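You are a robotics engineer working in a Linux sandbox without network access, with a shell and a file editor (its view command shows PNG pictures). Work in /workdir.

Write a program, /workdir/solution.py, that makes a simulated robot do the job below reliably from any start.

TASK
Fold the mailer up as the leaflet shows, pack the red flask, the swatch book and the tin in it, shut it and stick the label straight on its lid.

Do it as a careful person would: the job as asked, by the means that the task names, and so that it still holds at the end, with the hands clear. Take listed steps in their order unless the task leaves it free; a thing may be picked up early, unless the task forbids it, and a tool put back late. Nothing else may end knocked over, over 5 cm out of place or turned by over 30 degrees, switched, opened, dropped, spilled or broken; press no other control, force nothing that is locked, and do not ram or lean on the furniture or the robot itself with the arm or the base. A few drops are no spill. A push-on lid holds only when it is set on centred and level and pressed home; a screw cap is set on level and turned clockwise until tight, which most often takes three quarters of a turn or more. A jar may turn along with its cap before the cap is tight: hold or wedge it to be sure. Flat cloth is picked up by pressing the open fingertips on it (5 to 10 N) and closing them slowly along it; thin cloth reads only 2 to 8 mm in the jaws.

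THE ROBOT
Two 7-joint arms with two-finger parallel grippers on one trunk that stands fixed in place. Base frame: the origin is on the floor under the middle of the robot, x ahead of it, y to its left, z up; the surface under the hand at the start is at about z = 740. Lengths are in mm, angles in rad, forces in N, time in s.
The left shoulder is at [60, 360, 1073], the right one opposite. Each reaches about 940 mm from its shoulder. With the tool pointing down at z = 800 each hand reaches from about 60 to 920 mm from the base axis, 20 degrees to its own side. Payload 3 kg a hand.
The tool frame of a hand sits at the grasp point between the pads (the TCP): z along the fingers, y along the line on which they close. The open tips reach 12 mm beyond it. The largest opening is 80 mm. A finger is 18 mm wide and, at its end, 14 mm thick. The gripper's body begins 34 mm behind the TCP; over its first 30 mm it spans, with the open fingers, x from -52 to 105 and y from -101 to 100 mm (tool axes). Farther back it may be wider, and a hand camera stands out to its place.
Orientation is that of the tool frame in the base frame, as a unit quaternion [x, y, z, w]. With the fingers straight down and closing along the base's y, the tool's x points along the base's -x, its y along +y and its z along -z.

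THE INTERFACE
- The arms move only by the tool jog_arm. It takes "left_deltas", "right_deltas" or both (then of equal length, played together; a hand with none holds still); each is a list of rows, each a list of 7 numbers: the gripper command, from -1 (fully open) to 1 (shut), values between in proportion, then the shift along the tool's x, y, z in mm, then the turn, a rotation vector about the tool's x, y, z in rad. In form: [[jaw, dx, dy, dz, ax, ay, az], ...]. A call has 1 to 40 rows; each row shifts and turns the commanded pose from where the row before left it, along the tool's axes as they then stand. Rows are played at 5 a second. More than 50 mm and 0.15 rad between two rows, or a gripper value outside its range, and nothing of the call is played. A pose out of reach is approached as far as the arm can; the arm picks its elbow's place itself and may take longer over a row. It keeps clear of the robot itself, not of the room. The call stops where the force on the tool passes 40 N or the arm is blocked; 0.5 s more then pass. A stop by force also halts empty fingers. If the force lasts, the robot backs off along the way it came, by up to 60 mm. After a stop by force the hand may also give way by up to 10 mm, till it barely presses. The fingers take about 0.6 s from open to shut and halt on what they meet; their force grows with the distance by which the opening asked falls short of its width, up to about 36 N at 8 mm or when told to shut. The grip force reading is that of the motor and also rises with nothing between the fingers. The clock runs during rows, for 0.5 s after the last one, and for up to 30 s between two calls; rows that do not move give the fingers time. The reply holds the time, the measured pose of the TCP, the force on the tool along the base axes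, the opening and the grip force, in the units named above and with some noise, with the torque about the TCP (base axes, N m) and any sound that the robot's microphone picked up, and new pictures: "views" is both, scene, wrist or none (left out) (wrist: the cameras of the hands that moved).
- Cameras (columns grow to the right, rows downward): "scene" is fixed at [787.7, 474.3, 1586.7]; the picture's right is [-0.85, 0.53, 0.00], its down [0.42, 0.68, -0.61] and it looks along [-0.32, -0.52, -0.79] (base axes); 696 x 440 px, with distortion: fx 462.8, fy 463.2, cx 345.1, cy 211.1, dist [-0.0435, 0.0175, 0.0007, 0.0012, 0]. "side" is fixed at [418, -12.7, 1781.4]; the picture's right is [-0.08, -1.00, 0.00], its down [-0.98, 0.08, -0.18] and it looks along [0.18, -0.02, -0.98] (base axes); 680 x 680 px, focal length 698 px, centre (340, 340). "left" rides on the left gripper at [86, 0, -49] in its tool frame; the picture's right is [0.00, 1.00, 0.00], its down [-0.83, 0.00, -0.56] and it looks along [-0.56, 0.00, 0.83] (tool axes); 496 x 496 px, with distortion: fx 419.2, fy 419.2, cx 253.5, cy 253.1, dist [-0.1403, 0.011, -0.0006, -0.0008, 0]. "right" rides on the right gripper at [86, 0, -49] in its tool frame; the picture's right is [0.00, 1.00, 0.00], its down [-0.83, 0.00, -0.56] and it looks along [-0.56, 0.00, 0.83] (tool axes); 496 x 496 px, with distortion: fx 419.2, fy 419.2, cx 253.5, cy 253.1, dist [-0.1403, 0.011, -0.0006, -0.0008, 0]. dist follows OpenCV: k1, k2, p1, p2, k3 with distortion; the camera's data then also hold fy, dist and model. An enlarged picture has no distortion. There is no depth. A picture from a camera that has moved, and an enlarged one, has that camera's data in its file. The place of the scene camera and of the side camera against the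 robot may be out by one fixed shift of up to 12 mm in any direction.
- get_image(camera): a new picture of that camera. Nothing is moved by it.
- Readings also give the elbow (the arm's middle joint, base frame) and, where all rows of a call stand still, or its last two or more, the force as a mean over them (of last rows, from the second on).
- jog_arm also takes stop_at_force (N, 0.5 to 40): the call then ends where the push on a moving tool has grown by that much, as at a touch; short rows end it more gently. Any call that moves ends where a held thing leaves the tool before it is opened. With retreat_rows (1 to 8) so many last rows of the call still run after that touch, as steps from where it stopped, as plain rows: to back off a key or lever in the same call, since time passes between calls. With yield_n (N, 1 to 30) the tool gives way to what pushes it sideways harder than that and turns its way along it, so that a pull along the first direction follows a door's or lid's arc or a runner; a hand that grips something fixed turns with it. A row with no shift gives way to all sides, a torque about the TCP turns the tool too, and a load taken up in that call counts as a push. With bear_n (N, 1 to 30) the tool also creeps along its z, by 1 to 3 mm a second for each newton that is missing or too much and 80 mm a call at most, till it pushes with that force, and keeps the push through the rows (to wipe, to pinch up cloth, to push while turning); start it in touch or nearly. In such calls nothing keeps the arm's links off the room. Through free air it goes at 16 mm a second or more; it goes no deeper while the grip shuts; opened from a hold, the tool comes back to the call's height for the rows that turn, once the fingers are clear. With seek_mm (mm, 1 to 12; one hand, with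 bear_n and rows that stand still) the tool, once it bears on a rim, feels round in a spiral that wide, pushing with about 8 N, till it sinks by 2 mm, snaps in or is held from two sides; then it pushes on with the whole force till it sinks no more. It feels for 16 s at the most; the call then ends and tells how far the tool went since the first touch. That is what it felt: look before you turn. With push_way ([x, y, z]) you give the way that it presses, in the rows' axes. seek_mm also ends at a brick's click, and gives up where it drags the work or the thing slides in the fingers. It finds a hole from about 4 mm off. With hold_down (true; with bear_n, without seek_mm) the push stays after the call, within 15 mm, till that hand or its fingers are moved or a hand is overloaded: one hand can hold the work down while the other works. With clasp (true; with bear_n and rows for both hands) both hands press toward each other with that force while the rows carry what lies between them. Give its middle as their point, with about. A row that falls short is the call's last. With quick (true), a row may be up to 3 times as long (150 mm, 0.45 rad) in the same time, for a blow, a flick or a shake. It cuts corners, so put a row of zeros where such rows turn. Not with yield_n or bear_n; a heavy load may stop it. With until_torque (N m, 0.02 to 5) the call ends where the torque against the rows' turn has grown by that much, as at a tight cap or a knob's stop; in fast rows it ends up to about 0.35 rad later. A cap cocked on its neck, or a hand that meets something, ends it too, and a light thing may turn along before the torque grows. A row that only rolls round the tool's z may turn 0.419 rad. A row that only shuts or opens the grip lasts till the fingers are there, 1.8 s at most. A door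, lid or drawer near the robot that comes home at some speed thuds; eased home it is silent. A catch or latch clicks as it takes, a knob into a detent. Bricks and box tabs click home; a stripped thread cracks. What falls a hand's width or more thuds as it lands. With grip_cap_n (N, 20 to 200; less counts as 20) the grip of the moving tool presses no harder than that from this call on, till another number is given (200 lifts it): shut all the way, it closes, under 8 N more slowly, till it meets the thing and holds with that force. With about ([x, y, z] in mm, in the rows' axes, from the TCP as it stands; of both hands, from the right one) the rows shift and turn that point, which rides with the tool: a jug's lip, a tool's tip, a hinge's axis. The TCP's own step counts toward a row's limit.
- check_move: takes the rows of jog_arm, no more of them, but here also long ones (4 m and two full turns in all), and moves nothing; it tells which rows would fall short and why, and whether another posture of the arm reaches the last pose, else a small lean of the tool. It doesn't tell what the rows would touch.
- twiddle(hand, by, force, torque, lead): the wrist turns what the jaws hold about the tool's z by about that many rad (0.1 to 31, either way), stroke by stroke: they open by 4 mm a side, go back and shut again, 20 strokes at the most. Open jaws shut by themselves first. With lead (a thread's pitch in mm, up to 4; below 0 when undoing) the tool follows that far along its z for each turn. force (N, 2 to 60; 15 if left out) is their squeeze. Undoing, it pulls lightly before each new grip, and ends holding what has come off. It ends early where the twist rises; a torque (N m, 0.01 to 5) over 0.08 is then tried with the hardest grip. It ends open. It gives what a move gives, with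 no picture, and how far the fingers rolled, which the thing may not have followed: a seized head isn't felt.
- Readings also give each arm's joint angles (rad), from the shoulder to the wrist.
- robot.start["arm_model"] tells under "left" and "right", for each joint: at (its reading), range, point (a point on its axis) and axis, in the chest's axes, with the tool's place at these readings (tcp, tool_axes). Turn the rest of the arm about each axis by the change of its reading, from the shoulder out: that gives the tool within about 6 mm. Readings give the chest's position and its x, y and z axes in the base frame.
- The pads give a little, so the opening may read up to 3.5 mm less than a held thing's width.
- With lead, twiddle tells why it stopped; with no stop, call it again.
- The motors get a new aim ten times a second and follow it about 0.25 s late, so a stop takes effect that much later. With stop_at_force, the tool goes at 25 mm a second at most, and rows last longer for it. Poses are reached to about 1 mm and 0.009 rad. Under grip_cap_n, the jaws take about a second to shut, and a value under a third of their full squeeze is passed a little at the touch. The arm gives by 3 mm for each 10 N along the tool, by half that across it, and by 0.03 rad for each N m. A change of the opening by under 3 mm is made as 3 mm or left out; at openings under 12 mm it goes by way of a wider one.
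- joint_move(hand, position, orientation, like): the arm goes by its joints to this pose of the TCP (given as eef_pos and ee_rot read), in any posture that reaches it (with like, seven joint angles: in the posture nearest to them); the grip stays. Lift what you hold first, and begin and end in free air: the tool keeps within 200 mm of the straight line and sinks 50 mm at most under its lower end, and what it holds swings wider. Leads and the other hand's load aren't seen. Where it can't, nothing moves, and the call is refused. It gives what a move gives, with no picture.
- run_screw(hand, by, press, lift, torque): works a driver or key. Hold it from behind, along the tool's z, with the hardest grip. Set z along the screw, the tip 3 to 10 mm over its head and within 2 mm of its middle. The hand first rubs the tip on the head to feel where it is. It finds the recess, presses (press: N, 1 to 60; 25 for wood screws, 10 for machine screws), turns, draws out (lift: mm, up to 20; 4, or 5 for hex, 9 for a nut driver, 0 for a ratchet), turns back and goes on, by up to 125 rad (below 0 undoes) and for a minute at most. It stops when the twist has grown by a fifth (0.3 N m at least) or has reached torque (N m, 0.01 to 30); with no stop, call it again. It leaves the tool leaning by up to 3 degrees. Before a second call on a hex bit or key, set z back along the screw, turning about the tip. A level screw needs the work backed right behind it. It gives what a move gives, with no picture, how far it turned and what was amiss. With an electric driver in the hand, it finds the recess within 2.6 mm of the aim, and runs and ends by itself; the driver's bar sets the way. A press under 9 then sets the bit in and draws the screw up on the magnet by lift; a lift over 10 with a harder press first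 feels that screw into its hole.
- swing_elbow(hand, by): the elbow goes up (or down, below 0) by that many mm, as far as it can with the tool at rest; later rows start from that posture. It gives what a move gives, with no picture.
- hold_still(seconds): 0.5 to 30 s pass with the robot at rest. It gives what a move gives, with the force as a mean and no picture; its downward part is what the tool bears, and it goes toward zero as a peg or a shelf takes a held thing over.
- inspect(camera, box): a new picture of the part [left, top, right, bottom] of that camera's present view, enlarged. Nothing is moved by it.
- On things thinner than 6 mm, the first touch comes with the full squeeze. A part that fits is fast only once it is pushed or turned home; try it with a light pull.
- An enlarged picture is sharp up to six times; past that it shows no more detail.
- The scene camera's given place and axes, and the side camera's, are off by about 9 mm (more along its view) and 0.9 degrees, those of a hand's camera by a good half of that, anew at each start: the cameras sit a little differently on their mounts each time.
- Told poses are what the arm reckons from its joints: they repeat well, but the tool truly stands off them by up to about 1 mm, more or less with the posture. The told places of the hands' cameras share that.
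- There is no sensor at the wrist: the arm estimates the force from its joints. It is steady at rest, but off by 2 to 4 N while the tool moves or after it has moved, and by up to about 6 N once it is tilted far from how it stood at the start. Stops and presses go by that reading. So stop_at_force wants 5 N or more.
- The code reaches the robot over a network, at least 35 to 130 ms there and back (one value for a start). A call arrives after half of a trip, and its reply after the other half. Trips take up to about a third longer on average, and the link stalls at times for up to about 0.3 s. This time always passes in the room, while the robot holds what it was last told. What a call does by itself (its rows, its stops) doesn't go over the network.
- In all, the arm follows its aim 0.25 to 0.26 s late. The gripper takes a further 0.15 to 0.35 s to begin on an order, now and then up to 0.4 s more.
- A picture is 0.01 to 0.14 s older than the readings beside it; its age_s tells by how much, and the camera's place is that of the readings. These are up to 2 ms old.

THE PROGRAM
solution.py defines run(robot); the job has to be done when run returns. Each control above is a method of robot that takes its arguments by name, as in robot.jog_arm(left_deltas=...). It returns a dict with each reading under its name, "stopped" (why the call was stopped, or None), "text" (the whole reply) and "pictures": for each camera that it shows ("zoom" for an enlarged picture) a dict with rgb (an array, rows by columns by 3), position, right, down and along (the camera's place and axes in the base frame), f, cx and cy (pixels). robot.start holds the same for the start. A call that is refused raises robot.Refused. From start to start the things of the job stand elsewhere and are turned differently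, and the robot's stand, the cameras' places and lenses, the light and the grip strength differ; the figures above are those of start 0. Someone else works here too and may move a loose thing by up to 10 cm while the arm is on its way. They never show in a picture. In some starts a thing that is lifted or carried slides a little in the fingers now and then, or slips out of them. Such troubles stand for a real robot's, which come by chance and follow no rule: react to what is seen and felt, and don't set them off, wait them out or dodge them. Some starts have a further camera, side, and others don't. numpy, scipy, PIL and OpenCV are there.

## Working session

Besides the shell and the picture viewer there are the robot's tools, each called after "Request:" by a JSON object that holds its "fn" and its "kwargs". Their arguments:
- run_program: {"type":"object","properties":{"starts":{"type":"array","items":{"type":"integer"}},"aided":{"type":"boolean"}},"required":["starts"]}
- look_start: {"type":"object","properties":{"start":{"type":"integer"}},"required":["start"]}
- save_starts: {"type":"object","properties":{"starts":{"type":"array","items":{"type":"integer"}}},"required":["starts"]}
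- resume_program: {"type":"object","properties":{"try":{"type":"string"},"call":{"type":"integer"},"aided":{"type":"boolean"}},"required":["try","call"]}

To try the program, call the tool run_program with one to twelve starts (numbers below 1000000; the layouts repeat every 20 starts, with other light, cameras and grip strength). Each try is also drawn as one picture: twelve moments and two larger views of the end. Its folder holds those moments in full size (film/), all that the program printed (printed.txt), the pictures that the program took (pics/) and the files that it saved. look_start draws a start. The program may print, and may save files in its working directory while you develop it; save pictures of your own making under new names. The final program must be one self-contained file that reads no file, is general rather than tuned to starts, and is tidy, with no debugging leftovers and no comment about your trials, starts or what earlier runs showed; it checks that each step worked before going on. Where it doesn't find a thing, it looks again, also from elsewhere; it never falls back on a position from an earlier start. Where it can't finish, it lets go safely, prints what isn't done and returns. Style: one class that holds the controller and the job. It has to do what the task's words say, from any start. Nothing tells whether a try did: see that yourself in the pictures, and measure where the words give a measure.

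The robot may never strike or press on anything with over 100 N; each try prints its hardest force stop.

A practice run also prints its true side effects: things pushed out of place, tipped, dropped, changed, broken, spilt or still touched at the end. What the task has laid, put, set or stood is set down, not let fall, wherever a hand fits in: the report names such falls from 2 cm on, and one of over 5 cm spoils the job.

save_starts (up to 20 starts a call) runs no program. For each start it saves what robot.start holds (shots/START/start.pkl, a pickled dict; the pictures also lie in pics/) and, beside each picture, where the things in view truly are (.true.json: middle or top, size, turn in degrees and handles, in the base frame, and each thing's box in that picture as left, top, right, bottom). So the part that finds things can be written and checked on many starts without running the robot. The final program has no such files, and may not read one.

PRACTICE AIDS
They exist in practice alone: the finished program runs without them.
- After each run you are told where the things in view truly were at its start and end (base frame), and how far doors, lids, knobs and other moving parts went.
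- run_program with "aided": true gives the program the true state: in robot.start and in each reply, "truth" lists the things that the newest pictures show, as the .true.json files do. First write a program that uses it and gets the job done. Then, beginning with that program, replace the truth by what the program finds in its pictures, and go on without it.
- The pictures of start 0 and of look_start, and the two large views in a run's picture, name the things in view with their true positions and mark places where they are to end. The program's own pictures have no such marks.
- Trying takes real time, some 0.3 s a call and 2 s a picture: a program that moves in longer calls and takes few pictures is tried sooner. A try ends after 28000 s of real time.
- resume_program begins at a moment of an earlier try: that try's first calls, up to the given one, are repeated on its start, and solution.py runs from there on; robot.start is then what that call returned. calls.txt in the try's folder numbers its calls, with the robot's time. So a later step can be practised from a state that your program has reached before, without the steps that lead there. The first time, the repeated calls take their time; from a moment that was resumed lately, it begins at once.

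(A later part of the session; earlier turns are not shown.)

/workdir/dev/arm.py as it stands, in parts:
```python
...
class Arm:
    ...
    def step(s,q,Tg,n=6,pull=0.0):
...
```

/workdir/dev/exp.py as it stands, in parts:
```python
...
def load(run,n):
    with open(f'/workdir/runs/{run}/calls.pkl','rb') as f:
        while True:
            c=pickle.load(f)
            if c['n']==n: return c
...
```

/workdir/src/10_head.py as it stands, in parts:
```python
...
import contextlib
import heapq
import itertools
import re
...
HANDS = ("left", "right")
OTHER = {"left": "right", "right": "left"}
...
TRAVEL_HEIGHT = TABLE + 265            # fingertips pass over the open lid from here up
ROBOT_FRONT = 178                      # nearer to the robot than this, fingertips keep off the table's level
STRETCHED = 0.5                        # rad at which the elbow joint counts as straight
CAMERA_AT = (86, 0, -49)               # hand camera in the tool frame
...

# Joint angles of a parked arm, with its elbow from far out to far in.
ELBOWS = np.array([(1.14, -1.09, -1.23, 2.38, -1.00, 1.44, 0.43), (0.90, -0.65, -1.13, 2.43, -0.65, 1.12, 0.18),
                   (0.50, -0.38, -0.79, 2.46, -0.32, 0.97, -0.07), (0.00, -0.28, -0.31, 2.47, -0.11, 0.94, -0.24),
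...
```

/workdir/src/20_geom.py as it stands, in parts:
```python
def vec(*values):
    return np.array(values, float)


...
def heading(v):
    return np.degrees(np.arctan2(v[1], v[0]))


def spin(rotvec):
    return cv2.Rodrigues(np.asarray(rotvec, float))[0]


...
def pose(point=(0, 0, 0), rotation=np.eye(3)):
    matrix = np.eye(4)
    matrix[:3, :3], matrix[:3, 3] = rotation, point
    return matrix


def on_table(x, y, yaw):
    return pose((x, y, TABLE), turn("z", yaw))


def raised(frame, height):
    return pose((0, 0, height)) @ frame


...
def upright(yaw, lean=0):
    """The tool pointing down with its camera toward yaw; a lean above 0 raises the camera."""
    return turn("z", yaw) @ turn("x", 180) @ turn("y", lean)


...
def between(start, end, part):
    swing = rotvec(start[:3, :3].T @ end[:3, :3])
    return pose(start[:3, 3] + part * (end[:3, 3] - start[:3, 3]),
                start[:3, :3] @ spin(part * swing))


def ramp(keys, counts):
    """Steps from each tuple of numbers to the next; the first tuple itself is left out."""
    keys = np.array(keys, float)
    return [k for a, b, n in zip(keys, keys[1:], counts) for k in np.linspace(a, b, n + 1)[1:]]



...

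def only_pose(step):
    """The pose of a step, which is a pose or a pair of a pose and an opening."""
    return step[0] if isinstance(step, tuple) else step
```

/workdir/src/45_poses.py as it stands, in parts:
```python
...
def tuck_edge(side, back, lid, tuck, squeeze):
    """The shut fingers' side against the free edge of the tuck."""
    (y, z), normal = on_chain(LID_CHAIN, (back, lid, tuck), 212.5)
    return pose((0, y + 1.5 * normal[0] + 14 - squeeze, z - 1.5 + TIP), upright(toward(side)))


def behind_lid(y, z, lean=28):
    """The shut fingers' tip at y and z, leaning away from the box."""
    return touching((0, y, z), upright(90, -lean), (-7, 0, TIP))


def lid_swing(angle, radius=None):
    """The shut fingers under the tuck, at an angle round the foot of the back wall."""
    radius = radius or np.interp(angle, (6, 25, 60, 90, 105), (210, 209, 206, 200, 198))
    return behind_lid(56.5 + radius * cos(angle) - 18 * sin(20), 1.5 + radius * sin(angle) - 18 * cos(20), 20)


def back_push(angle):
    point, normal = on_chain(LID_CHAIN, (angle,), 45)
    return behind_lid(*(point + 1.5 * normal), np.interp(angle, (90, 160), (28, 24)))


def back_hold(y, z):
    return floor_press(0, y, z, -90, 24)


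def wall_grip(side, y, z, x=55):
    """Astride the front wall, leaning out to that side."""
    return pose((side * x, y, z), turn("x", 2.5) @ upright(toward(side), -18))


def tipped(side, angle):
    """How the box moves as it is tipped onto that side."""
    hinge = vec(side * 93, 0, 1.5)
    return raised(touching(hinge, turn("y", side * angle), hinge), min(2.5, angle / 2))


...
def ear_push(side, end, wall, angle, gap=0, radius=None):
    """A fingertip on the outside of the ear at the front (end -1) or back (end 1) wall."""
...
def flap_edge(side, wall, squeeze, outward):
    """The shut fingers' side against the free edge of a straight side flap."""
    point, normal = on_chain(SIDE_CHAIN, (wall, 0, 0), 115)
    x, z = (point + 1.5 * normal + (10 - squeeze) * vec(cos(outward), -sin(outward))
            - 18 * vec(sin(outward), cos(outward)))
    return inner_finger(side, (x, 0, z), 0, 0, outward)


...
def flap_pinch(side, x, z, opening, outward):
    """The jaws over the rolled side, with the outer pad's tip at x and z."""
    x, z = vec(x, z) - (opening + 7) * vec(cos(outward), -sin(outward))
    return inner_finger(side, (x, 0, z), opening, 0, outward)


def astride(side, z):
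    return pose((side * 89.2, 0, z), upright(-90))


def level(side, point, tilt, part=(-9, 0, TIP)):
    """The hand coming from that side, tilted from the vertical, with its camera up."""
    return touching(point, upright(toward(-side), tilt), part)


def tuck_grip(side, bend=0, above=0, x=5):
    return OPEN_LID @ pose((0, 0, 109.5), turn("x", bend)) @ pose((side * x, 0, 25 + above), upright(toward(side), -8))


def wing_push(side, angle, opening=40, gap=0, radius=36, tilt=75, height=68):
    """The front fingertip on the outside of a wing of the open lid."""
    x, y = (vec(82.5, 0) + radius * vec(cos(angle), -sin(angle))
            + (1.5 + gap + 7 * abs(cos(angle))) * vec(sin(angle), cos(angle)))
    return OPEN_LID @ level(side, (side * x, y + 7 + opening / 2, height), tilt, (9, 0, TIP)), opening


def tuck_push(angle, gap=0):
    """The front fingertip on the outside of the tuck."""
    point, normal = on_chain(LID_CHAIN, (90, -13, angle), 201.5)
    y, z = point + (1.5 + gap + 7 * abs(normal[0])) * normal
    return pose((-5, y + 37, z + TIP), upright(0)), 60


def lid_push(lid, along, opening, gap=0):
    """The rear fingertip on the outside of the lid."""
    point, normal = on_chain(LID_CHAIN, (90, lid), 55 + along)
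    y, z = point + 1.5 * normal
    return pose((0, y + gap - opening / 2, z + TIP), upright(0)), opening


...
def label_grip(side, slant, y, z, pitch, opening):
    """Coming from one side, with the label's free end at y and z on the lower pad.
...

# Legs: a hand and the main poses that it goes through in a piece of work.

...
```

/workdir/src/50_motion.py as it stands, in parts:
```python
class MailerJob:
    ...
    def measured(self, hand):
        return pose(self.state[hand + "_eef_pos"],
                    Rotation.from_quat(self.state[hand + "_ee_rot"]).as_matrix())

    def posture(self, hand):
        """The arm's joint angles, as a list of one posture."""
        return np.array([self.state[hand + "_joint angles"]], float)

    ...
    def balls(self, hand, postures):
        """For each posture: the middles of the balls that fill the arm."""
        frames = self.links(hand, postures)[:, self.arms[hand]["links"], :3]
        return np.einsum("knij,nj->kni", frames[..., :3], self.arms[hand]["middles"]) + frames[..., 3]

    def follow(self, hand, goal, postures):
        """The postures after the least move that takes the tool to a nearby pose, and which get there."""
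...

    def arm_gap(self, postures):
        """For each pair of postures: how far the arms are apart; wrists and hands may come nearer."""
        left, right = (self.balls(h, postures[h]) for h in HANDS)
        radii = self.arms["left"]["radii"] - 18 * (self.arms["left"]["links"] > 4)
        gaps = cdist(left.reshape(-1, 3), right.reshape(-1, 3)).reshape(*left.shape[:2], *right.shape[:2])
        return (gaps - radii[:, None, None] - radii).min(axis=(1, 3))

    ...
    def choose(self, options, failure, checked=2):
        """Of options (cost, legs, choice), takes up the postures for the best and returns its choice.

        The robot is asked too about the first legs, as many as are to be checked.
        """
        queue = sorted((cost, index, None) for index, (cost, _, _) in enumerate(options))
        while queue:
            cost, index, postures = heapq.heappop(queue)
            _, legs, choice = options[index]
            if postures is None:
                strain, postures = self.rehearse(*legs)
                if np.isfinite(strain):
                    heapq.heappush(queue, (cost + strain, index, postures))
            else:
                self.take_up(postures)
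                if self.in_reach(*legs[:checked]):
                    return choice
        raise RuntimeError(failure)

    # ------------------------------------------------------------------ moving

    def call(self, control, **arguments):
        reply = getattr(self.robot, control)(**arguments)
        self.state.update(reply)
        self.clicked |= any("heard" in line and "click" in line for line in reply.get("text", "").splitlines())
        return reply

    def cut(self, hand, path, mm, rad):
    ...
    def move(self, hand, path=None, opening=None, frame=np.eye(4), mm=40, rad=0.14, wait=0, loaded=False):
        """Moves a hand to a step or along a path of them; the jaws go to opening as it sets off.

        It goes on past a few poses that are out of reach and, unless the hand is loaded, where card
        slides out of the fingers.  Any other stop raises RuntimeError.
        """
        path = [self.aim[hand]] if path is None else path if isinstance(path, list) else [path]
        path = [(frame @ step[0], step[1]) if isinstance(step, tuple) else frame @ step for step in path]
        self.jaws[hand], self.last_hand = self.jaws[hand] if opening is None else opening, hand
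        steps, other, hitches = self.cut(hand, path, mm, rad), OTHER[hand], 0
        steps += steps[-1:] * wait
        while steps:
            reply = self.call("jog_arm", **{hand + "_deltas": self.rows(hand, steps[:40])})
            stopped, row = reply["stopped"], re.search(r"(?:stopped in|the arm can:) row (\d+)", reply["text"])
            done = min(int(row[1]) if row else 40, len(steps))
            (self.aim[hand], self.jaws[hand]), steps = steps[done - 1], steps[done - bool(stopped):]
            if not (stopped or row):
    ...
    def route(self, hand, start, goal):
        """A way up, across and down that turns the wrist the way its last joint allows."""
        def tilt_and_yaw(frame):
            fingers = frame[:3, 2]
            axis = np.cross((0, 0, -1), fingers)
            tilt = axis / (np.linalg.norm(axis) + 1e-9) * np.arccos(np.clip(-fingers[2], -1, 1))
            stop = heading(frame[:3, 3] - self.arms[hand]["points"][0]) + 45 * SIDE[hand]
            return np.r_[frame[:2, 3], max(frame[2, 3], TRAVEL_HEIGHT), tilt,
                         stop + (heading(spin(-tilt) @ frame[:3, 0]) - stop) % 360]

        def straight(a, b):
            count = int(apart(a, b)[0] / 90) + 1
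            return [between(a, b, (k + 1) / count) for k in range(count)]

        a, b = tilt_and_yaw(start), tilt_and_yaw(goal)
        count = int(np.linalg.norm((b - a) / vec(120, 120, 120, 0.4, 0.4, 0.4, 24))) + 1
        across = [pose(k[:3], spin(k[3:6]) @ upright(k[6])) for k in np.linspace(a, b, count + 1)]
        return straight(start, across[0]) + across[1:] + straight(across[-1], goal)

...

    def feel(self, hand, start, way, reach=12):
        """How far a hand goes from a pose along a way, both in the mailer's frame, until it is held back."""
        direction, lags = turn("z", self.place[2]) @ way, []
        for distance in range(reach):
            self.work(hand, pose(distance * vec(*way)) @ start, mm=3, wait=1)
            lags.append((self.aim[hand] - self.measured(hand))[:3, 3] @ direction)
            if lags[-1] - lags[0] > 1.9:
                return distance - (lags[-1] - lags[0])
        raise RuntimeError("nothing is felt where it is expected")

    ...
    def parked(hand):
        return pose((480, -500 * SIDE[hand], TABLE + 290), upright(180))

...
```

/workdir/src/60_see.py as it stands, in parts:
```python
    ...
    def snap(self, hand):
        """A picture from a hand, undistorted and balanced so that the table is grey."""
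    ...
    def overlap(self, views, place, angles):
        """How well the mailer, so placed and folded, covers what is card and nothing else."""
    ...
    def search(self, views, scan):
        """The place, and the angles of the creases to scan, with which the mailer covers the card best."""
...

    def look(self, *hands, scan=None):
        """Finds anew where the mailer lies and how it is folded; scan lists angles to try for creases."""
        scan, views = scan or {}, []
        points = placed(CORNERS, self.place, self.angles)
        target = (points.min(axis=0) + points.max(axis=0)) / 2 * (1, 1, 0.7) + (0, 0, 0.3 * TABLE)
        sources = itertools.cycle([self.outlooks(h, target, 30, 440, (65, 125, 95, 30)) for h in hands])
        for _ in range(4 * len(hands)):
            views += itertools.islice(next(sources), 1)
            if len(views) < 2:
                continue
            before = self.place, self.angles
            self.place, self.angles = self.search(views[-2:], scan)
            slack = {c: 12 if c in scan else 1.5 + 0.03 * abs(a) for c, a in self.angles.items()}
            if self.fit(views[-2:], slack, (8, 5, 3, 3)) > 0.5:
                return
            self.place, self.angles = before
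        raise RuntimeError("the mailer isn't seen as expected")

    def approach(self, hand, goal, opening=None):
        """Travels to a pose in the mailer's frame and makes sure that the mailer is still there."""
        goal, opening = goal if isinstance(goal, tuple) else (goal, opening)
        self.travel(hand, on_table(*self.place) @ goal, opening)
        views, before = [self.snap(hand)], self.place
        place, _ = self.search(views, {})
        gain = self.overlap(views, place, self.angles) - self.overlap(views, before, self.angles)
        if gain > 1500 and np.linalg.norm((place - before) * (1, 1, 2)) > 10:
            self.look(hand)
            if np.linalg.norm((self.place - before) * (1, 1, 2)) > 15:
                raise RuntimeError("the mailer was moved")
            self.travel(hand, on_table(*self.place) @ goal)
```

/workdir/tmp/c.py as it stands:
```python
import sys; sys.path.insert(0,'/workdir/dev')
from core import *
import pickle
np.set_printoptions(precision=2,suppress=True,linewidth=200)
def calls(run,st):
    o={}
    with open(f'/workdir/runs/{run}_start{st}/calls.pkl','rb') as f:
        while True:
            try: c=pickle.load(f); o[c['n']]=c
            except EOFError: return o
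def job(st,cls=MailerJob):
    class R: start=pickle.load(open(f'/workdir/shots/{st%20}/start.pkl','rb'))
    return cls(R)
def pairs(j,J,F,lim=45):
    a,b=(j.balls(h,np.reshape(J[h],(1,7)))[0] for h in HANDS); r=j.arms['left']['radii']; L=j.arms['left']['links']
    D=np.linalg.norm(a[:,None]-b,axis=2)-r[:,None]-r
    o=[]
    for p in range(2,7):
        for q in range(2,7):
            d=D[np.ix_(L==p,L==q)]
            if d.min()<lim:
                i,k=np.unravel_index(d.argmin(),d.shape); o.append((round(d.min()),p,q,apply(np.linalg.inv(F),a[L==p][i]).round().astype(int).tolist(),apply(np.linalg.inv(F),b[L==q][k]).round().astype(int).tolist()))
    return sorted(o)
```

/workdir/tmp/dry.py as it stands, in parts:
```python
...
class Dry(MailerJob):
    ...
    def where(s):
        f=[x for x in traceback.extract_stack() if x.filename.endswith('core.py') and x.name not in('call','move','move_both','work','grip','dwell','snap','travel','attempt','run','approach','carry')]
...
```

```bash
cd /workdir; python - <<'E'
p='src/10_head.py'; s=open(p).read()
s=s.replace("import heapq\n","")
s=s[:s.index("\n# Joint angles of a parked")]+'''
# Joint angles of an arm with its hand held down before it, with the elbow from far out to far in.
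ELBOWS = [(1.14, -1.09, -1.23, 2.38, -1.00, 1.44, 0.43), (0.50, -0.38, -0.79, 2.46, -0.32, 0.97, -0.07),
          (-0.51, -0.27, 0.19, 2.47, 0.06, 0.93, -0.37), (-1.45, -0.56, 1.07, 2.44, 0.56, 1.06, -0.75)]
'''
open(p,'w').write(s)
p='src/20_geom.py'; s=open(p).read()
s=s[:s.index("def only_pose")]+'''def posed(frame, path):
    """A path of steps, each a pose or a pair of a pose and an opening, brought out of a frame."""
    path = path if isinstance(path, list) else [path]
    return [(frame @ step[0], step[1]) if isinstance(step, tuple) else frame @ step for step in path]


def only_pose(step):
    return step[0] if isinstance(step, tuple) else step


def over(tool):
    """The pose raised to the travel height."""
    return raised(tool, max(0, TRAVEL_HEIGHT - tool[2, 3]))
'''
open(p,'w').write(s)

p='src/50_motion.py'; s=open(p).read()
a=s.index('    def arm_gap'); b=s.index('    # ------------------------------------------------------------------ moving')
s=s[:a]+'''    def arm_gap(self, hand, postures, others):
        """For each posture and each of the other arm: how far they are apart; hands may come nearer."""
        mine, theirs = self.balls(hand, postures), self.balls(OTHER[hand], others)
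        radii = self.arms[hand]["radii"] - 18 * (self.arms[hand]["links"] > 4)
        gaps = cdist(mine.reshape(-1, 3), theirs.reshape(-1, 3)).reshape(*mine.shape[:2], *theirs.shape[:2])
        return (gaps - radii[:, None, None] - radii).min(axis=(1, 3))

    def postures_for(self, hand, tool):
        """Postures that reach a pose, with the elbow in many places."""
        postures, low = np.array(ramp(ELBOWS, (7, 7, 7))), self.arms[hand]["ranges"][6, 0]
        for goal in self.route(hand, self.parked(hand), tool)[1::2] + [tool]:
            postures, _ = self.follow(hand, goal, postures)
        postures[:, 6] = low + (postures[:, 6] - low) % (2 * np.pi)
        return postures

    def rehearse(self, hand, path, others):
        """Postures over the start of a path and at its end, and their strain beside each of the other arm's."""
        def strain(share):
            return np.where(share > 0, 200 * (1 - share).clip(0) ** 2, np.inf)

        path = [only_pose(step) for step in path]
        top = over(path[0])
        starts = postures = self.postures_for(hand, top)
        leeway, gap = np.ones(len(starts)), np.full((len(starts), len(others)), np.inf)
        for goal in [top, between(top, path[0], 0.35), between(top, path[0], 0.7), *path]:
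            postures, there = self.follow(hand, goal, postures)
            leeway = np.minimum(leeway, there * self.leeway(hand, postures))
            starts, postures, gap, leeway = (values[leeway > 0] for values in (starts, postures, gap, leeway))
            if not len(starts):
                break
            gap = np.minimum(gap, self.arm_gap(hand, postures, others))
        return starts, postures, strain(leeway)[:, None] + strain((gap - 10) / 50)

    def plan(self, hand, path, then=()):
        """The least strain of a path, and the postures to begin it in, the best first.

        then lists paths that the other hand takes while this one stays at the end of its own.
        """
        starts, ends, strains = self.rehearse(hand, path, self.posture(OTHER[hand]))
        strains = strains[:, 0] + 2 * np.abs(starts - self.posture(hand)).max(axis=1) + 3 * np.abs(starts[:, 2])
        for later in then:
            if len(starts):
                strains += self.rehearse(OTHER[hand], later, ends)[2].min(axis=0, initial=np.inf)
        return strains.min(initial=np.inf), starts[np.argsort(strains)[:np.isfinite(strains).sum()]]

    def choose(self, options, failure):
        """The best choice among options (cost, hand, path, then, choice); after trouble, others get a chance."""
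        best, choice = np.inf, None
        for cost, *work, option in sorted(options, key=lambda option: option[0]):
            if cost + 10 < best:
                cost += self.plan(*work)[0] + self.troubled * np.random.uniform(0, 40)
                best, choice = (cost, option) if cost < best else (best, choice)
        if choice is None:
            raise RuntimeError(failure)
        return choice

'''+s[b:]
s=s.replace('''        path = [self.aim[hand]] if path is None else path if isinstance(path, list) else [path]
        path = [(frame @ step[0], step[1]) if isinstance(step, tuple) else frame @ step for step in path]
''','''        path = [self.aim[hand]] if path is None else posed(frame, path)
''')
s=s.replace('''        """A way up, across and down that turns the wrist the way its last joint allows."""''','''        """A way from pose to pose that turns the wrist the way its last joint allows."""''')
a=s.index('            return np.r_[frame[:2, 3], max('); b=s.index('    def feel(')
s=s[:a]+'''            return np.r_[frame[:3, 3], tilt, stop + (heading(spin(-tilt) @ frame[:3, 0]) - stop) % 360]

        a, b = tilt_and_yaw(start), tilt_and_yaw(goal)
        count = int(np.linalg.norm((b - a) / vec(120, 120, 120, 0.4, 0.4, 0.4, 24))) + 1
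        return [pose(k[:3], spin(k[3:6]) @ upright(k[6])) for k in np.linspace(a, b, count + 1)[1:]]

    def travel(self, hand, path, opening=None, then=(), frame=np.eye(4)):
        """Goes up, across in the posture that suits a path best, and down to that path's first step."""
        path = posed(frame, path)
        top, opening = over(only_pose(path[0])), path[0][1] if isinstance(path[0], tuple) else opening
        postures = self.plan(hand, path, [posed(frame, later) for later in then])[1]
        postures = postures if len(postures) else self.plan(hand, path[:1])[1]
        if self.aim[hand][2, 3] < TRAVEL_HEIGHT - 1:
            self.move(hand, over(self.aim[hand]), mm=48)
        for like in postures[:6:2]:
            with contextlib.suppress(self.robot.Refused):
                reply = self.call("joint_move", hand=hand, position=top[:3, 3].tolist(), like=like.tolist(),
                                  orientation=Rotation.from_matrix(top[:3, :3]).as_quat().tolist())
                self.aim[hand], self.last_hand = top, hand
                if reply["stopped"]:
                    self.aim = {h: self.measured(h) for h in HANDS}
                    raise RuntimeError(reply["stopped"])
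                break
        else:
            self.move(hand, self.route(hand, self.aim[hand], top), mm=48)
        if only_pose(path[0])[2, 3] < TRAVEL_HEIGHT or opening not in (None, self.jaws[hand]):
            self.move(hand, only_pose(path[0]), opening, mm=48)

    def go(self, hand, path, opening=None, then=()):
        """Like travel, with the poses in the mailer's frame."""
        self.travel(hand, path, opening, then, on_table(*self.place))

'''+s[b:]
open(p,'w').write(s)

p='src/45_poses.py'; s=open(p).read()
s=s[:s.index("# Legs: a hand")]+'''# The main poses that a hand goes through in a piece of work; its posture is chosen by them.

def back_paths(side):
    return ([back_hold(-25, 100), back_hold(-36, 17)],
            [raised(tuck_edge(side, 0, 0, 0, -12), 60), tuck_edge(side, 0, 0, 0, 0), lid_swing(6, 222),
             *map(lid_swing, (35, 70, 88, 102, 70, 40)), behind_lid(240, 30), behind_lid(136, 10),
             back_push(100), back_push(155)])


def ear_path(side, end):
    return [ear_push(side, end, 80, angle) for angle in (0, 40, 90, 140)]


def tipping_path(side):
    return [tipped(side, angle) @ wall_grip(-side, -57.7, 36) for angle in (0, 30, 62, 30, 0)]


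def side_path(side):
    return [flap_edge(side, 22, -14, 15), flap_edge(side, 70, 3, 22), flap_pinch(side, 102, 46, 56, 22),
            flap_pinch(side, 97, 27, 28, -8), astride(side, 25)]


def wing_path(side):
    return [wing_push(side, 0, gap=15, radius=110, tilt=45, height=110), wing_push(side, 0, gap=15, radius=70),
            wing_push(side, 80), wing_push(side, 161, 14.4)]
'''
open(p,'w').write(s)

p='src/60_see.py'; s=open(p).read()
a=s.index("            strain, postures = self.rehearse"); b=s.index("    def look(")
s=s[:a]+'''            if self.plan(hand, [goal])[0] < 100 and goal[0, 3] > LOOK_LIMIT:
                self.travel(hand, goal)
                yield self.snap(hand)

'''+s[b:]
a=s.index("    def approach(")
s=s[:a]+'''    def approach(self, hand, path, opening=None, then=()):
        """Like go, and makes sure that the mailer is still there."""
        self.go(hand, path, opening, then)
        views, before = [self.snap(hand)], self.place
        place, _ = self.search(views, {})
        gain = self.overlap(views, place, self.angles) - self.overlap(views, before, self.angles)
        if gain > 1500 and np.linalg.norm((place - before) * (1, 1, 2)) > 10:
            self.look(hand)
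            if np.linalg.norm((self.place - before) * (1, 1, 2)) > 15:
                raise RuntimeError("the mailer was moved")
            self.go(hand, path, opening, then)
'''
open(p,'w').write(s)
p='src/10_head.py'; s=open(p).read()
s=s.replace("STRETCHED =","LOOK_LIMIT = 290                       # nearer to the robot than this, a raised hand meets its head\nSTRETCHED =")
open(p,'w').write(s)
E
dev/mk; cat > tmp/b1.py <<'E'
from c import *
import time
j=job(18)
for h in HANDS: j.state[h+'_joint angles']=[0,-0.28,-0.31,2.47,-0.11,0.94,-0.24]
def S(hand,path,*then,x,y):
    F=on_table(x,y,-90); s,p=j.plan(hand,posed(F,path),[posed(F,t) for t in then])
    return f'{min(s,999):4.0f}/{len(p):<3d}'
rest=lambda x,z: level(-1, (-x, 0, z), 82)
def at(y,z,pitch,side=1,slant=50): return pose((22,-42,58.3))@label_grip(side,slant,y,z-2,pitch,0)[0]
SEQ={'lears':('right',[wall_grip(1,-57.7,36)],ear_path(-1,-1),ear_path(-1,1)),
 'rside':('left',tipping_path(1),ear_path(1,-1),ear_path(1,1),side_path(1)),'lside':('right',tipping_path(-1),side_path(-1)),
 'rwing':('left',[tuck_grip(-1)],wing_path(1)),'lwing':('right',[tuck_grip(1),tuck_grip(1,72),tuck_grip(1,34,50),tuck_push(34),tuck_push(122),tuck_grip(1,34,50),tuck_grip(1)],wing_path(-1)),
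 'shut':('left',[rest(130,90),rest(91,58)],[lid_push(-13,99,80),lid_push(48,95,56),lid_push(90,62,56)]),
 'label':('right',[at(21,110,40),at(21,52,40),at(12.5,22,60)],[level(-1,(-80,14,130),60),level(-1,(14,14,58),60)])}
for n in sys.argv[1:] or SEQ:
    t=time.time(); print(n,'y=-120,-40,40,120,200')
    for x in (380,440,500,560,620): print(' ',x,*[S(*SEQ[n],x=x,y=y) for y in(-120,-40,40,120,200)])
    print(round((time.time()-t)/25,2))
E
cd tmp; python b1.py
```

```text
lears y=-120,-40,40,120,200
  380  165/8    109/2    309/4    999/0    999/0  
  440   33/20    51/2     87/17    98/17    96/18 
  500    7/21    57/18     6/18     7/17     5/17 
  560    6/21    10/19     3/18     2/18     2/17 
  620    3/21     3/20     4/19     2/18     2/17 
0.39
rside y=-120,-40,40,120,200
  380  999/0    473/2    999/0    999/0    999/0  
  440  105/17   157/16   999/0    229/3     71/7  
  500   13/17    12/16   123/5    136/3     54/9  
  560  999/0     10/16    17/7     19/6     89/8  
  620  999/0     10/16    11/8     13/7     43/6  
0.35
lside y=-120,-40,40,120,200
  380  999/0    120/1     94/14    80/17   999/0  
  440  125/3    105/3     18/16     8/17   999/0  
  500   99/3     13/5     10/16     8/17   999/0  
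  560   17/6     12/7     10/16   999/0    999/0  
  620   13/7     11/8     10/16   999/0    999/0  
0.14
rwing y=-120,-40,40,120,200
  380    2/18     2/20     2/21     2/21     2/21 
  440    2/17     2/20     2/21     2/21     3/21 
  500    2/17     2/19     2/21     2/21     3/21 
  560    3/17     2/17     2/21     2/21     2/21 
  620  999/0      8/17     3/17     2/21     2/21 
0.19
lwing y=-120,-40,40,120,200
  380   31/2      9/2      6/7      2/15     2/18 
  440    9/2     13/3      6/8      2/14     2/18 
  500   10/3     52/3      5/10     2/14     4/18 
  560   13/3    153/2      5/11     3/13   999/0  
  620   89/3    159/3     15/9    999/0    999/0  
0.1
shut y=-120,-40,40,120,200
  380    9/10    34/21    46/21    18/21     2/21 
  440    4/18     4/21     3/21     3/21     3/20 
  500    4/19     4/21     3/21     3/21     3/21 
  560    4/20     4/20     3/21     3/21     3/21 
  620    4/20     4/20     3/21     3/21   999/0  
0.16
label y=-120,-40,40,120,200
  380  199/1    141/7    999/0    999/0    999/0  
  440   55/12    47/12   999/0    999/0    999/0  
  500    8/13    10/13    87/13   999/0    999/0  
  560    7/18     8/14    20/14    87/15   155/9  
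  620    8/21     8/18     8/15    16/15    42/14 
0.09
```

```bash
cd /workdir; python - <<'E'
import json,glob,pickle,os
for st in range(20):
    T={}
    for f in glob.glob(f'shots/{st}/pics/*.true.json'):
        d=json.load(open(f)); d=d if isinstance(d,list) else d.get('things',d)
        for t in d: T[t['name']]=t
    g=lambda n:(T[n]['centre'][:2],T[n]['yaw']) if n in T else None
    m=f'tmp/map{st}.pkl'
    print(st,'leaf',g('mailer leaflet'),'feeder',g('label feeder'),'mailer',g('mailer'),'edge',pickle.load(open(m,'rb'))[2] if os.path.exists(m) else '')
print(T.get('mailer leaflet'))
E
```

```text
0 leaf None feeder ([709.0, -350.0], -122.0) mailer ([556.0, -63.0], -123.0) edge 395.0
1 leaf ([797.0, 32.0], -94.0) feeder None mailer ([401.0, -75.0], -49.0) edge 250.0
2 leaf ([791.0, -18.0], -94.0) feeder ([599.0, -433.0], -94.0) mailer ([415.0, -63.0], -100.0) edge 250.0
3 leaf ([829.0, -165.0], -97.0) feeder ([491.0, -355.0], -53.0) mailer ([446.0, -42.0], -106.0) edge 
4 leaf ([838.0, -93.0], -91.0) feeder ([548.0, -426.0], -61.0) mailer ([432.0, -154.0], -79.0) edge 
5 leaf ([756.0, -2.0], -96.0) feeder ([554.0, -321.0], -77.0) mailer ([343.0, -25.0], -86.0) edge 200.0
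6 leaf None feeder None mailer ([372.0, -3.0], -82.0) edge 
7 leaf ([808.0, 24.0], -88.0) feeder ([505.0, -328.0], -77.0) mailer ([386.0, 8.0], 150.0) edge 250.0
8 leaf None feeder None mailer ([395.0, -37.0], -104.0) edge 
9 leaf None feeder None mailer ([481.0, 54.0], -94.0) edge 
10 leaf None feeder None mailer ([583.0, 22.0], -179.0) edge 395.0
11 leaf None feeder ([550.0, -371.0], -75.0) mailer ([490.0, -27.0], -103.0) edge 
12 leaf None feeder None mailer ([435.0, 68.0], 55.0) edge 200.0
13 leaf None feeder None mailer ([552.0, 94.0], -100.0) edge 445.0
14 leaf None feeder ([464.0, -353.0], -115.0) mailer ([398.0, -25.0], -121.0) edge 
15 leaf ([800.0, -96.0], -91.0) feeder ([543.0, -298.0], -93.0) mailer ([340.0, -38.0], -90.0) edge 
16 leaf ([805.0, 114.0], -85.0) feeder ([575.0, -257.0], -121.0) mailer ([364.0, -5.0], -105.0) edge 250.0
17 leaf None feeder ([596.0, -308.0], -108.0) mailer ([417.0, -7.0], -108.0) edge 
18 leaf ([882.0, 18.0], -90.0) feeder ([491.0, -338.0], -65.0) mailer ([542.0, 18.0], -149.0) edge 
19 leaf None feeder ([555.0, -355.0], -105.0) mailer ([490.0, -49.0], -105.0) edge 350.0
None
```

```bash
cd /workdir; ls; wc -l src/*; cat src/10_head.py src/20_geom.py
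```

```text
dev
log.txt
pics
runs
shots
solution.py
src
start0
tmp
   34 src/10_head.py
   29 src/15_const.py
   94 src/20_geom.py
   68 src/30_model.py
   51 src/35_things.py
   52 src/40_zones.py
  192 src/45_poses.py
  293 src/50_motion.py
  186 src/60_see.py
   87 src/65_things.py
   86 src/70_plan.py
  144 src/75_items.py
  258 src/80_fold.py
  152 src/85_close.py
   44 src/90_job.py
 1770 total
"""Folds a roll-end mailer, packs three things in it, shuts it and labels it.

Lengths are in mm and angles in degrees.  The mailer's frame lies on the table under the middle
of its floor, with X to the right and Y toward the lid.
"""
import contextlib
import itertools
import re

import cv2
import numpy as np
from scipy import ndimage
from scipy.spatial import cKDTree
from scipy.spatial.distance import cdist
from scipy.spatial.transform import Rotation

HANDS = ("left", "right")
OTHER = {"left": "right", "right": "left"}
SIDE = {"left": -1, "right": 1}        # the side of the mailer, along its X, where a hand works
TABLE = 740.0
TRAVEL_HEIGHT = TABLE + 265            # fingertips pass over the open lid from here up
ROBOT_FRONT = 178                      # nearer to the robot than this, fingertips keep off the table's level
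LOOK_LIMIT = 290                       # nearer to the robot than this, a raised hand meets its head
STRETCHED = 0.5                        # rad at which the elbow joint counts as straight
CAMERA_AT = (86, 0, -49)               # hand camera in the tool frame
CAMERA_TILT = 34.26                    # angle between its view and the fingers
CANVAS = 560                           # pixels across a picture once it is freed of distortion
CARD = 3.0                             # thickness of the mailer's card
CARD_HUE = 0.21                        # its excess of red over blue, as a share of both
TIP = 12                               # the fingertips reach this far beyond the tool's origin

# Joint angles of an arm with its hand held down before it, with the elbow from far out to far in.
ELBOWS = [(1.14, -1.09, -1.23, 2.38, -1.00, 1.44, 0.43), (0.50, -0.38, -0.79, 2.46, -0.32, 0.97, -0.07),
          (-0.51, -0.27, 0.19, 2.47, 0.06, 0.93, -0.37), (-1.45, -0.56, 1.07, 2.44, 0.56, 1.06, -0.75)]

def vec(*values):
    return np.array(values, float)


def sin(degrees):
    return np.sin(np.radians(degrees))


def cos(degrees):
    return np.cos(np.radians(degrees))


def wrap(degrees):
    return (degrees + 180) % 360 - 180


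def heading(v):
    return np.degrees(np.arctan2(v[1], v[0]))


def spin(rotvec):
    return cv2.Rodrigues(np.asarray(rotvec, float))[0]


def rotvec(matrix):
    return Rotation.from_matrix(matrix).as_rotvec()


def turn(axis, degrees):
    return spin(np.radians(degrees) * np.eye(3)["xyz".index(axis)])


def pose(point=(0, 0, 0), rotation=np.eye(3)):
    matrix = np.eye(4)
    matrix[:3, :3], matrix[:3, 3] = rotation, point
    return matrix


def on_table(x, y, yaw):
    return pose((x, y, TABLE), turn("z", yaw))


def raised(frame, height):
    return pose((0, 0, height)) @ frame


def apply(frame, points):
    return np.asarray(points, float) @ frame[:3, :3].T + frame[:3, 3]


def upright(yaw, lean=0):
    """The tool pointing down with its camera toward yaw; a lean above 0 raises the camera."""
    return turn("z", yaw) @ turn("x", 180) @ turn("y", lean)


def viewpoint(target, yaw, slant, distance):
    """The tool pose whose camera looks at target from the side yaw, slant off the vertical."""
    rotation = upright(yaw, CAMERA_TILT - slant)
    ahead = vec(*CAMERA_AT) + distance * vec(-sin(CAMERA_TILT), 0, cos(CAMERA_TILT))
    return pose(np.asarray(target) - rotation @ ahead, rotation)


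def between(start, end, part):
    swing = rotvec(start[:3, :3].T @ end[:3, :3])
    return pose(start[:3, 3] + part * (end[:3, 3] - start[:3, 3]),
                start[:3, :3] @ spin(part * swing))


def ramp(keys, counts):
    """Steps from each tuple of numbers to the next; the first tuple itself is left out."""
    keys = np.array(keys, float)
    return [k for a, b, n in zip(keys, keys[1:], counts) for k in np.linspace(a, b, n + 1)[1:]]



def apart(start, end):
    """How far two poses are apart, in mm and in rad."""
    return np.linalg.norm(end[:3, 3] - start[:3, 3]), np.linalg.norm(rotvec(start[:3, :3].T @ end[:3, :3]))


def posed(frame, path):
    """A path of steps, each a pose or a pair of a pose and an opening, brought out of a frame."""
    path = path if isinstance(path, list) else [path]
    return [(frame @ step[0], step[1]) if isinstance(step, tuple) else frame @ step for step in path]


def only_pose(step):
    return step[0] if isinstance(step, tuple) else step


def over(tool):
    """The pose raised to the travel height."""
    return raised(tool, max(0, TRAVEL_HEIGHT - tool[2, 3]))
```

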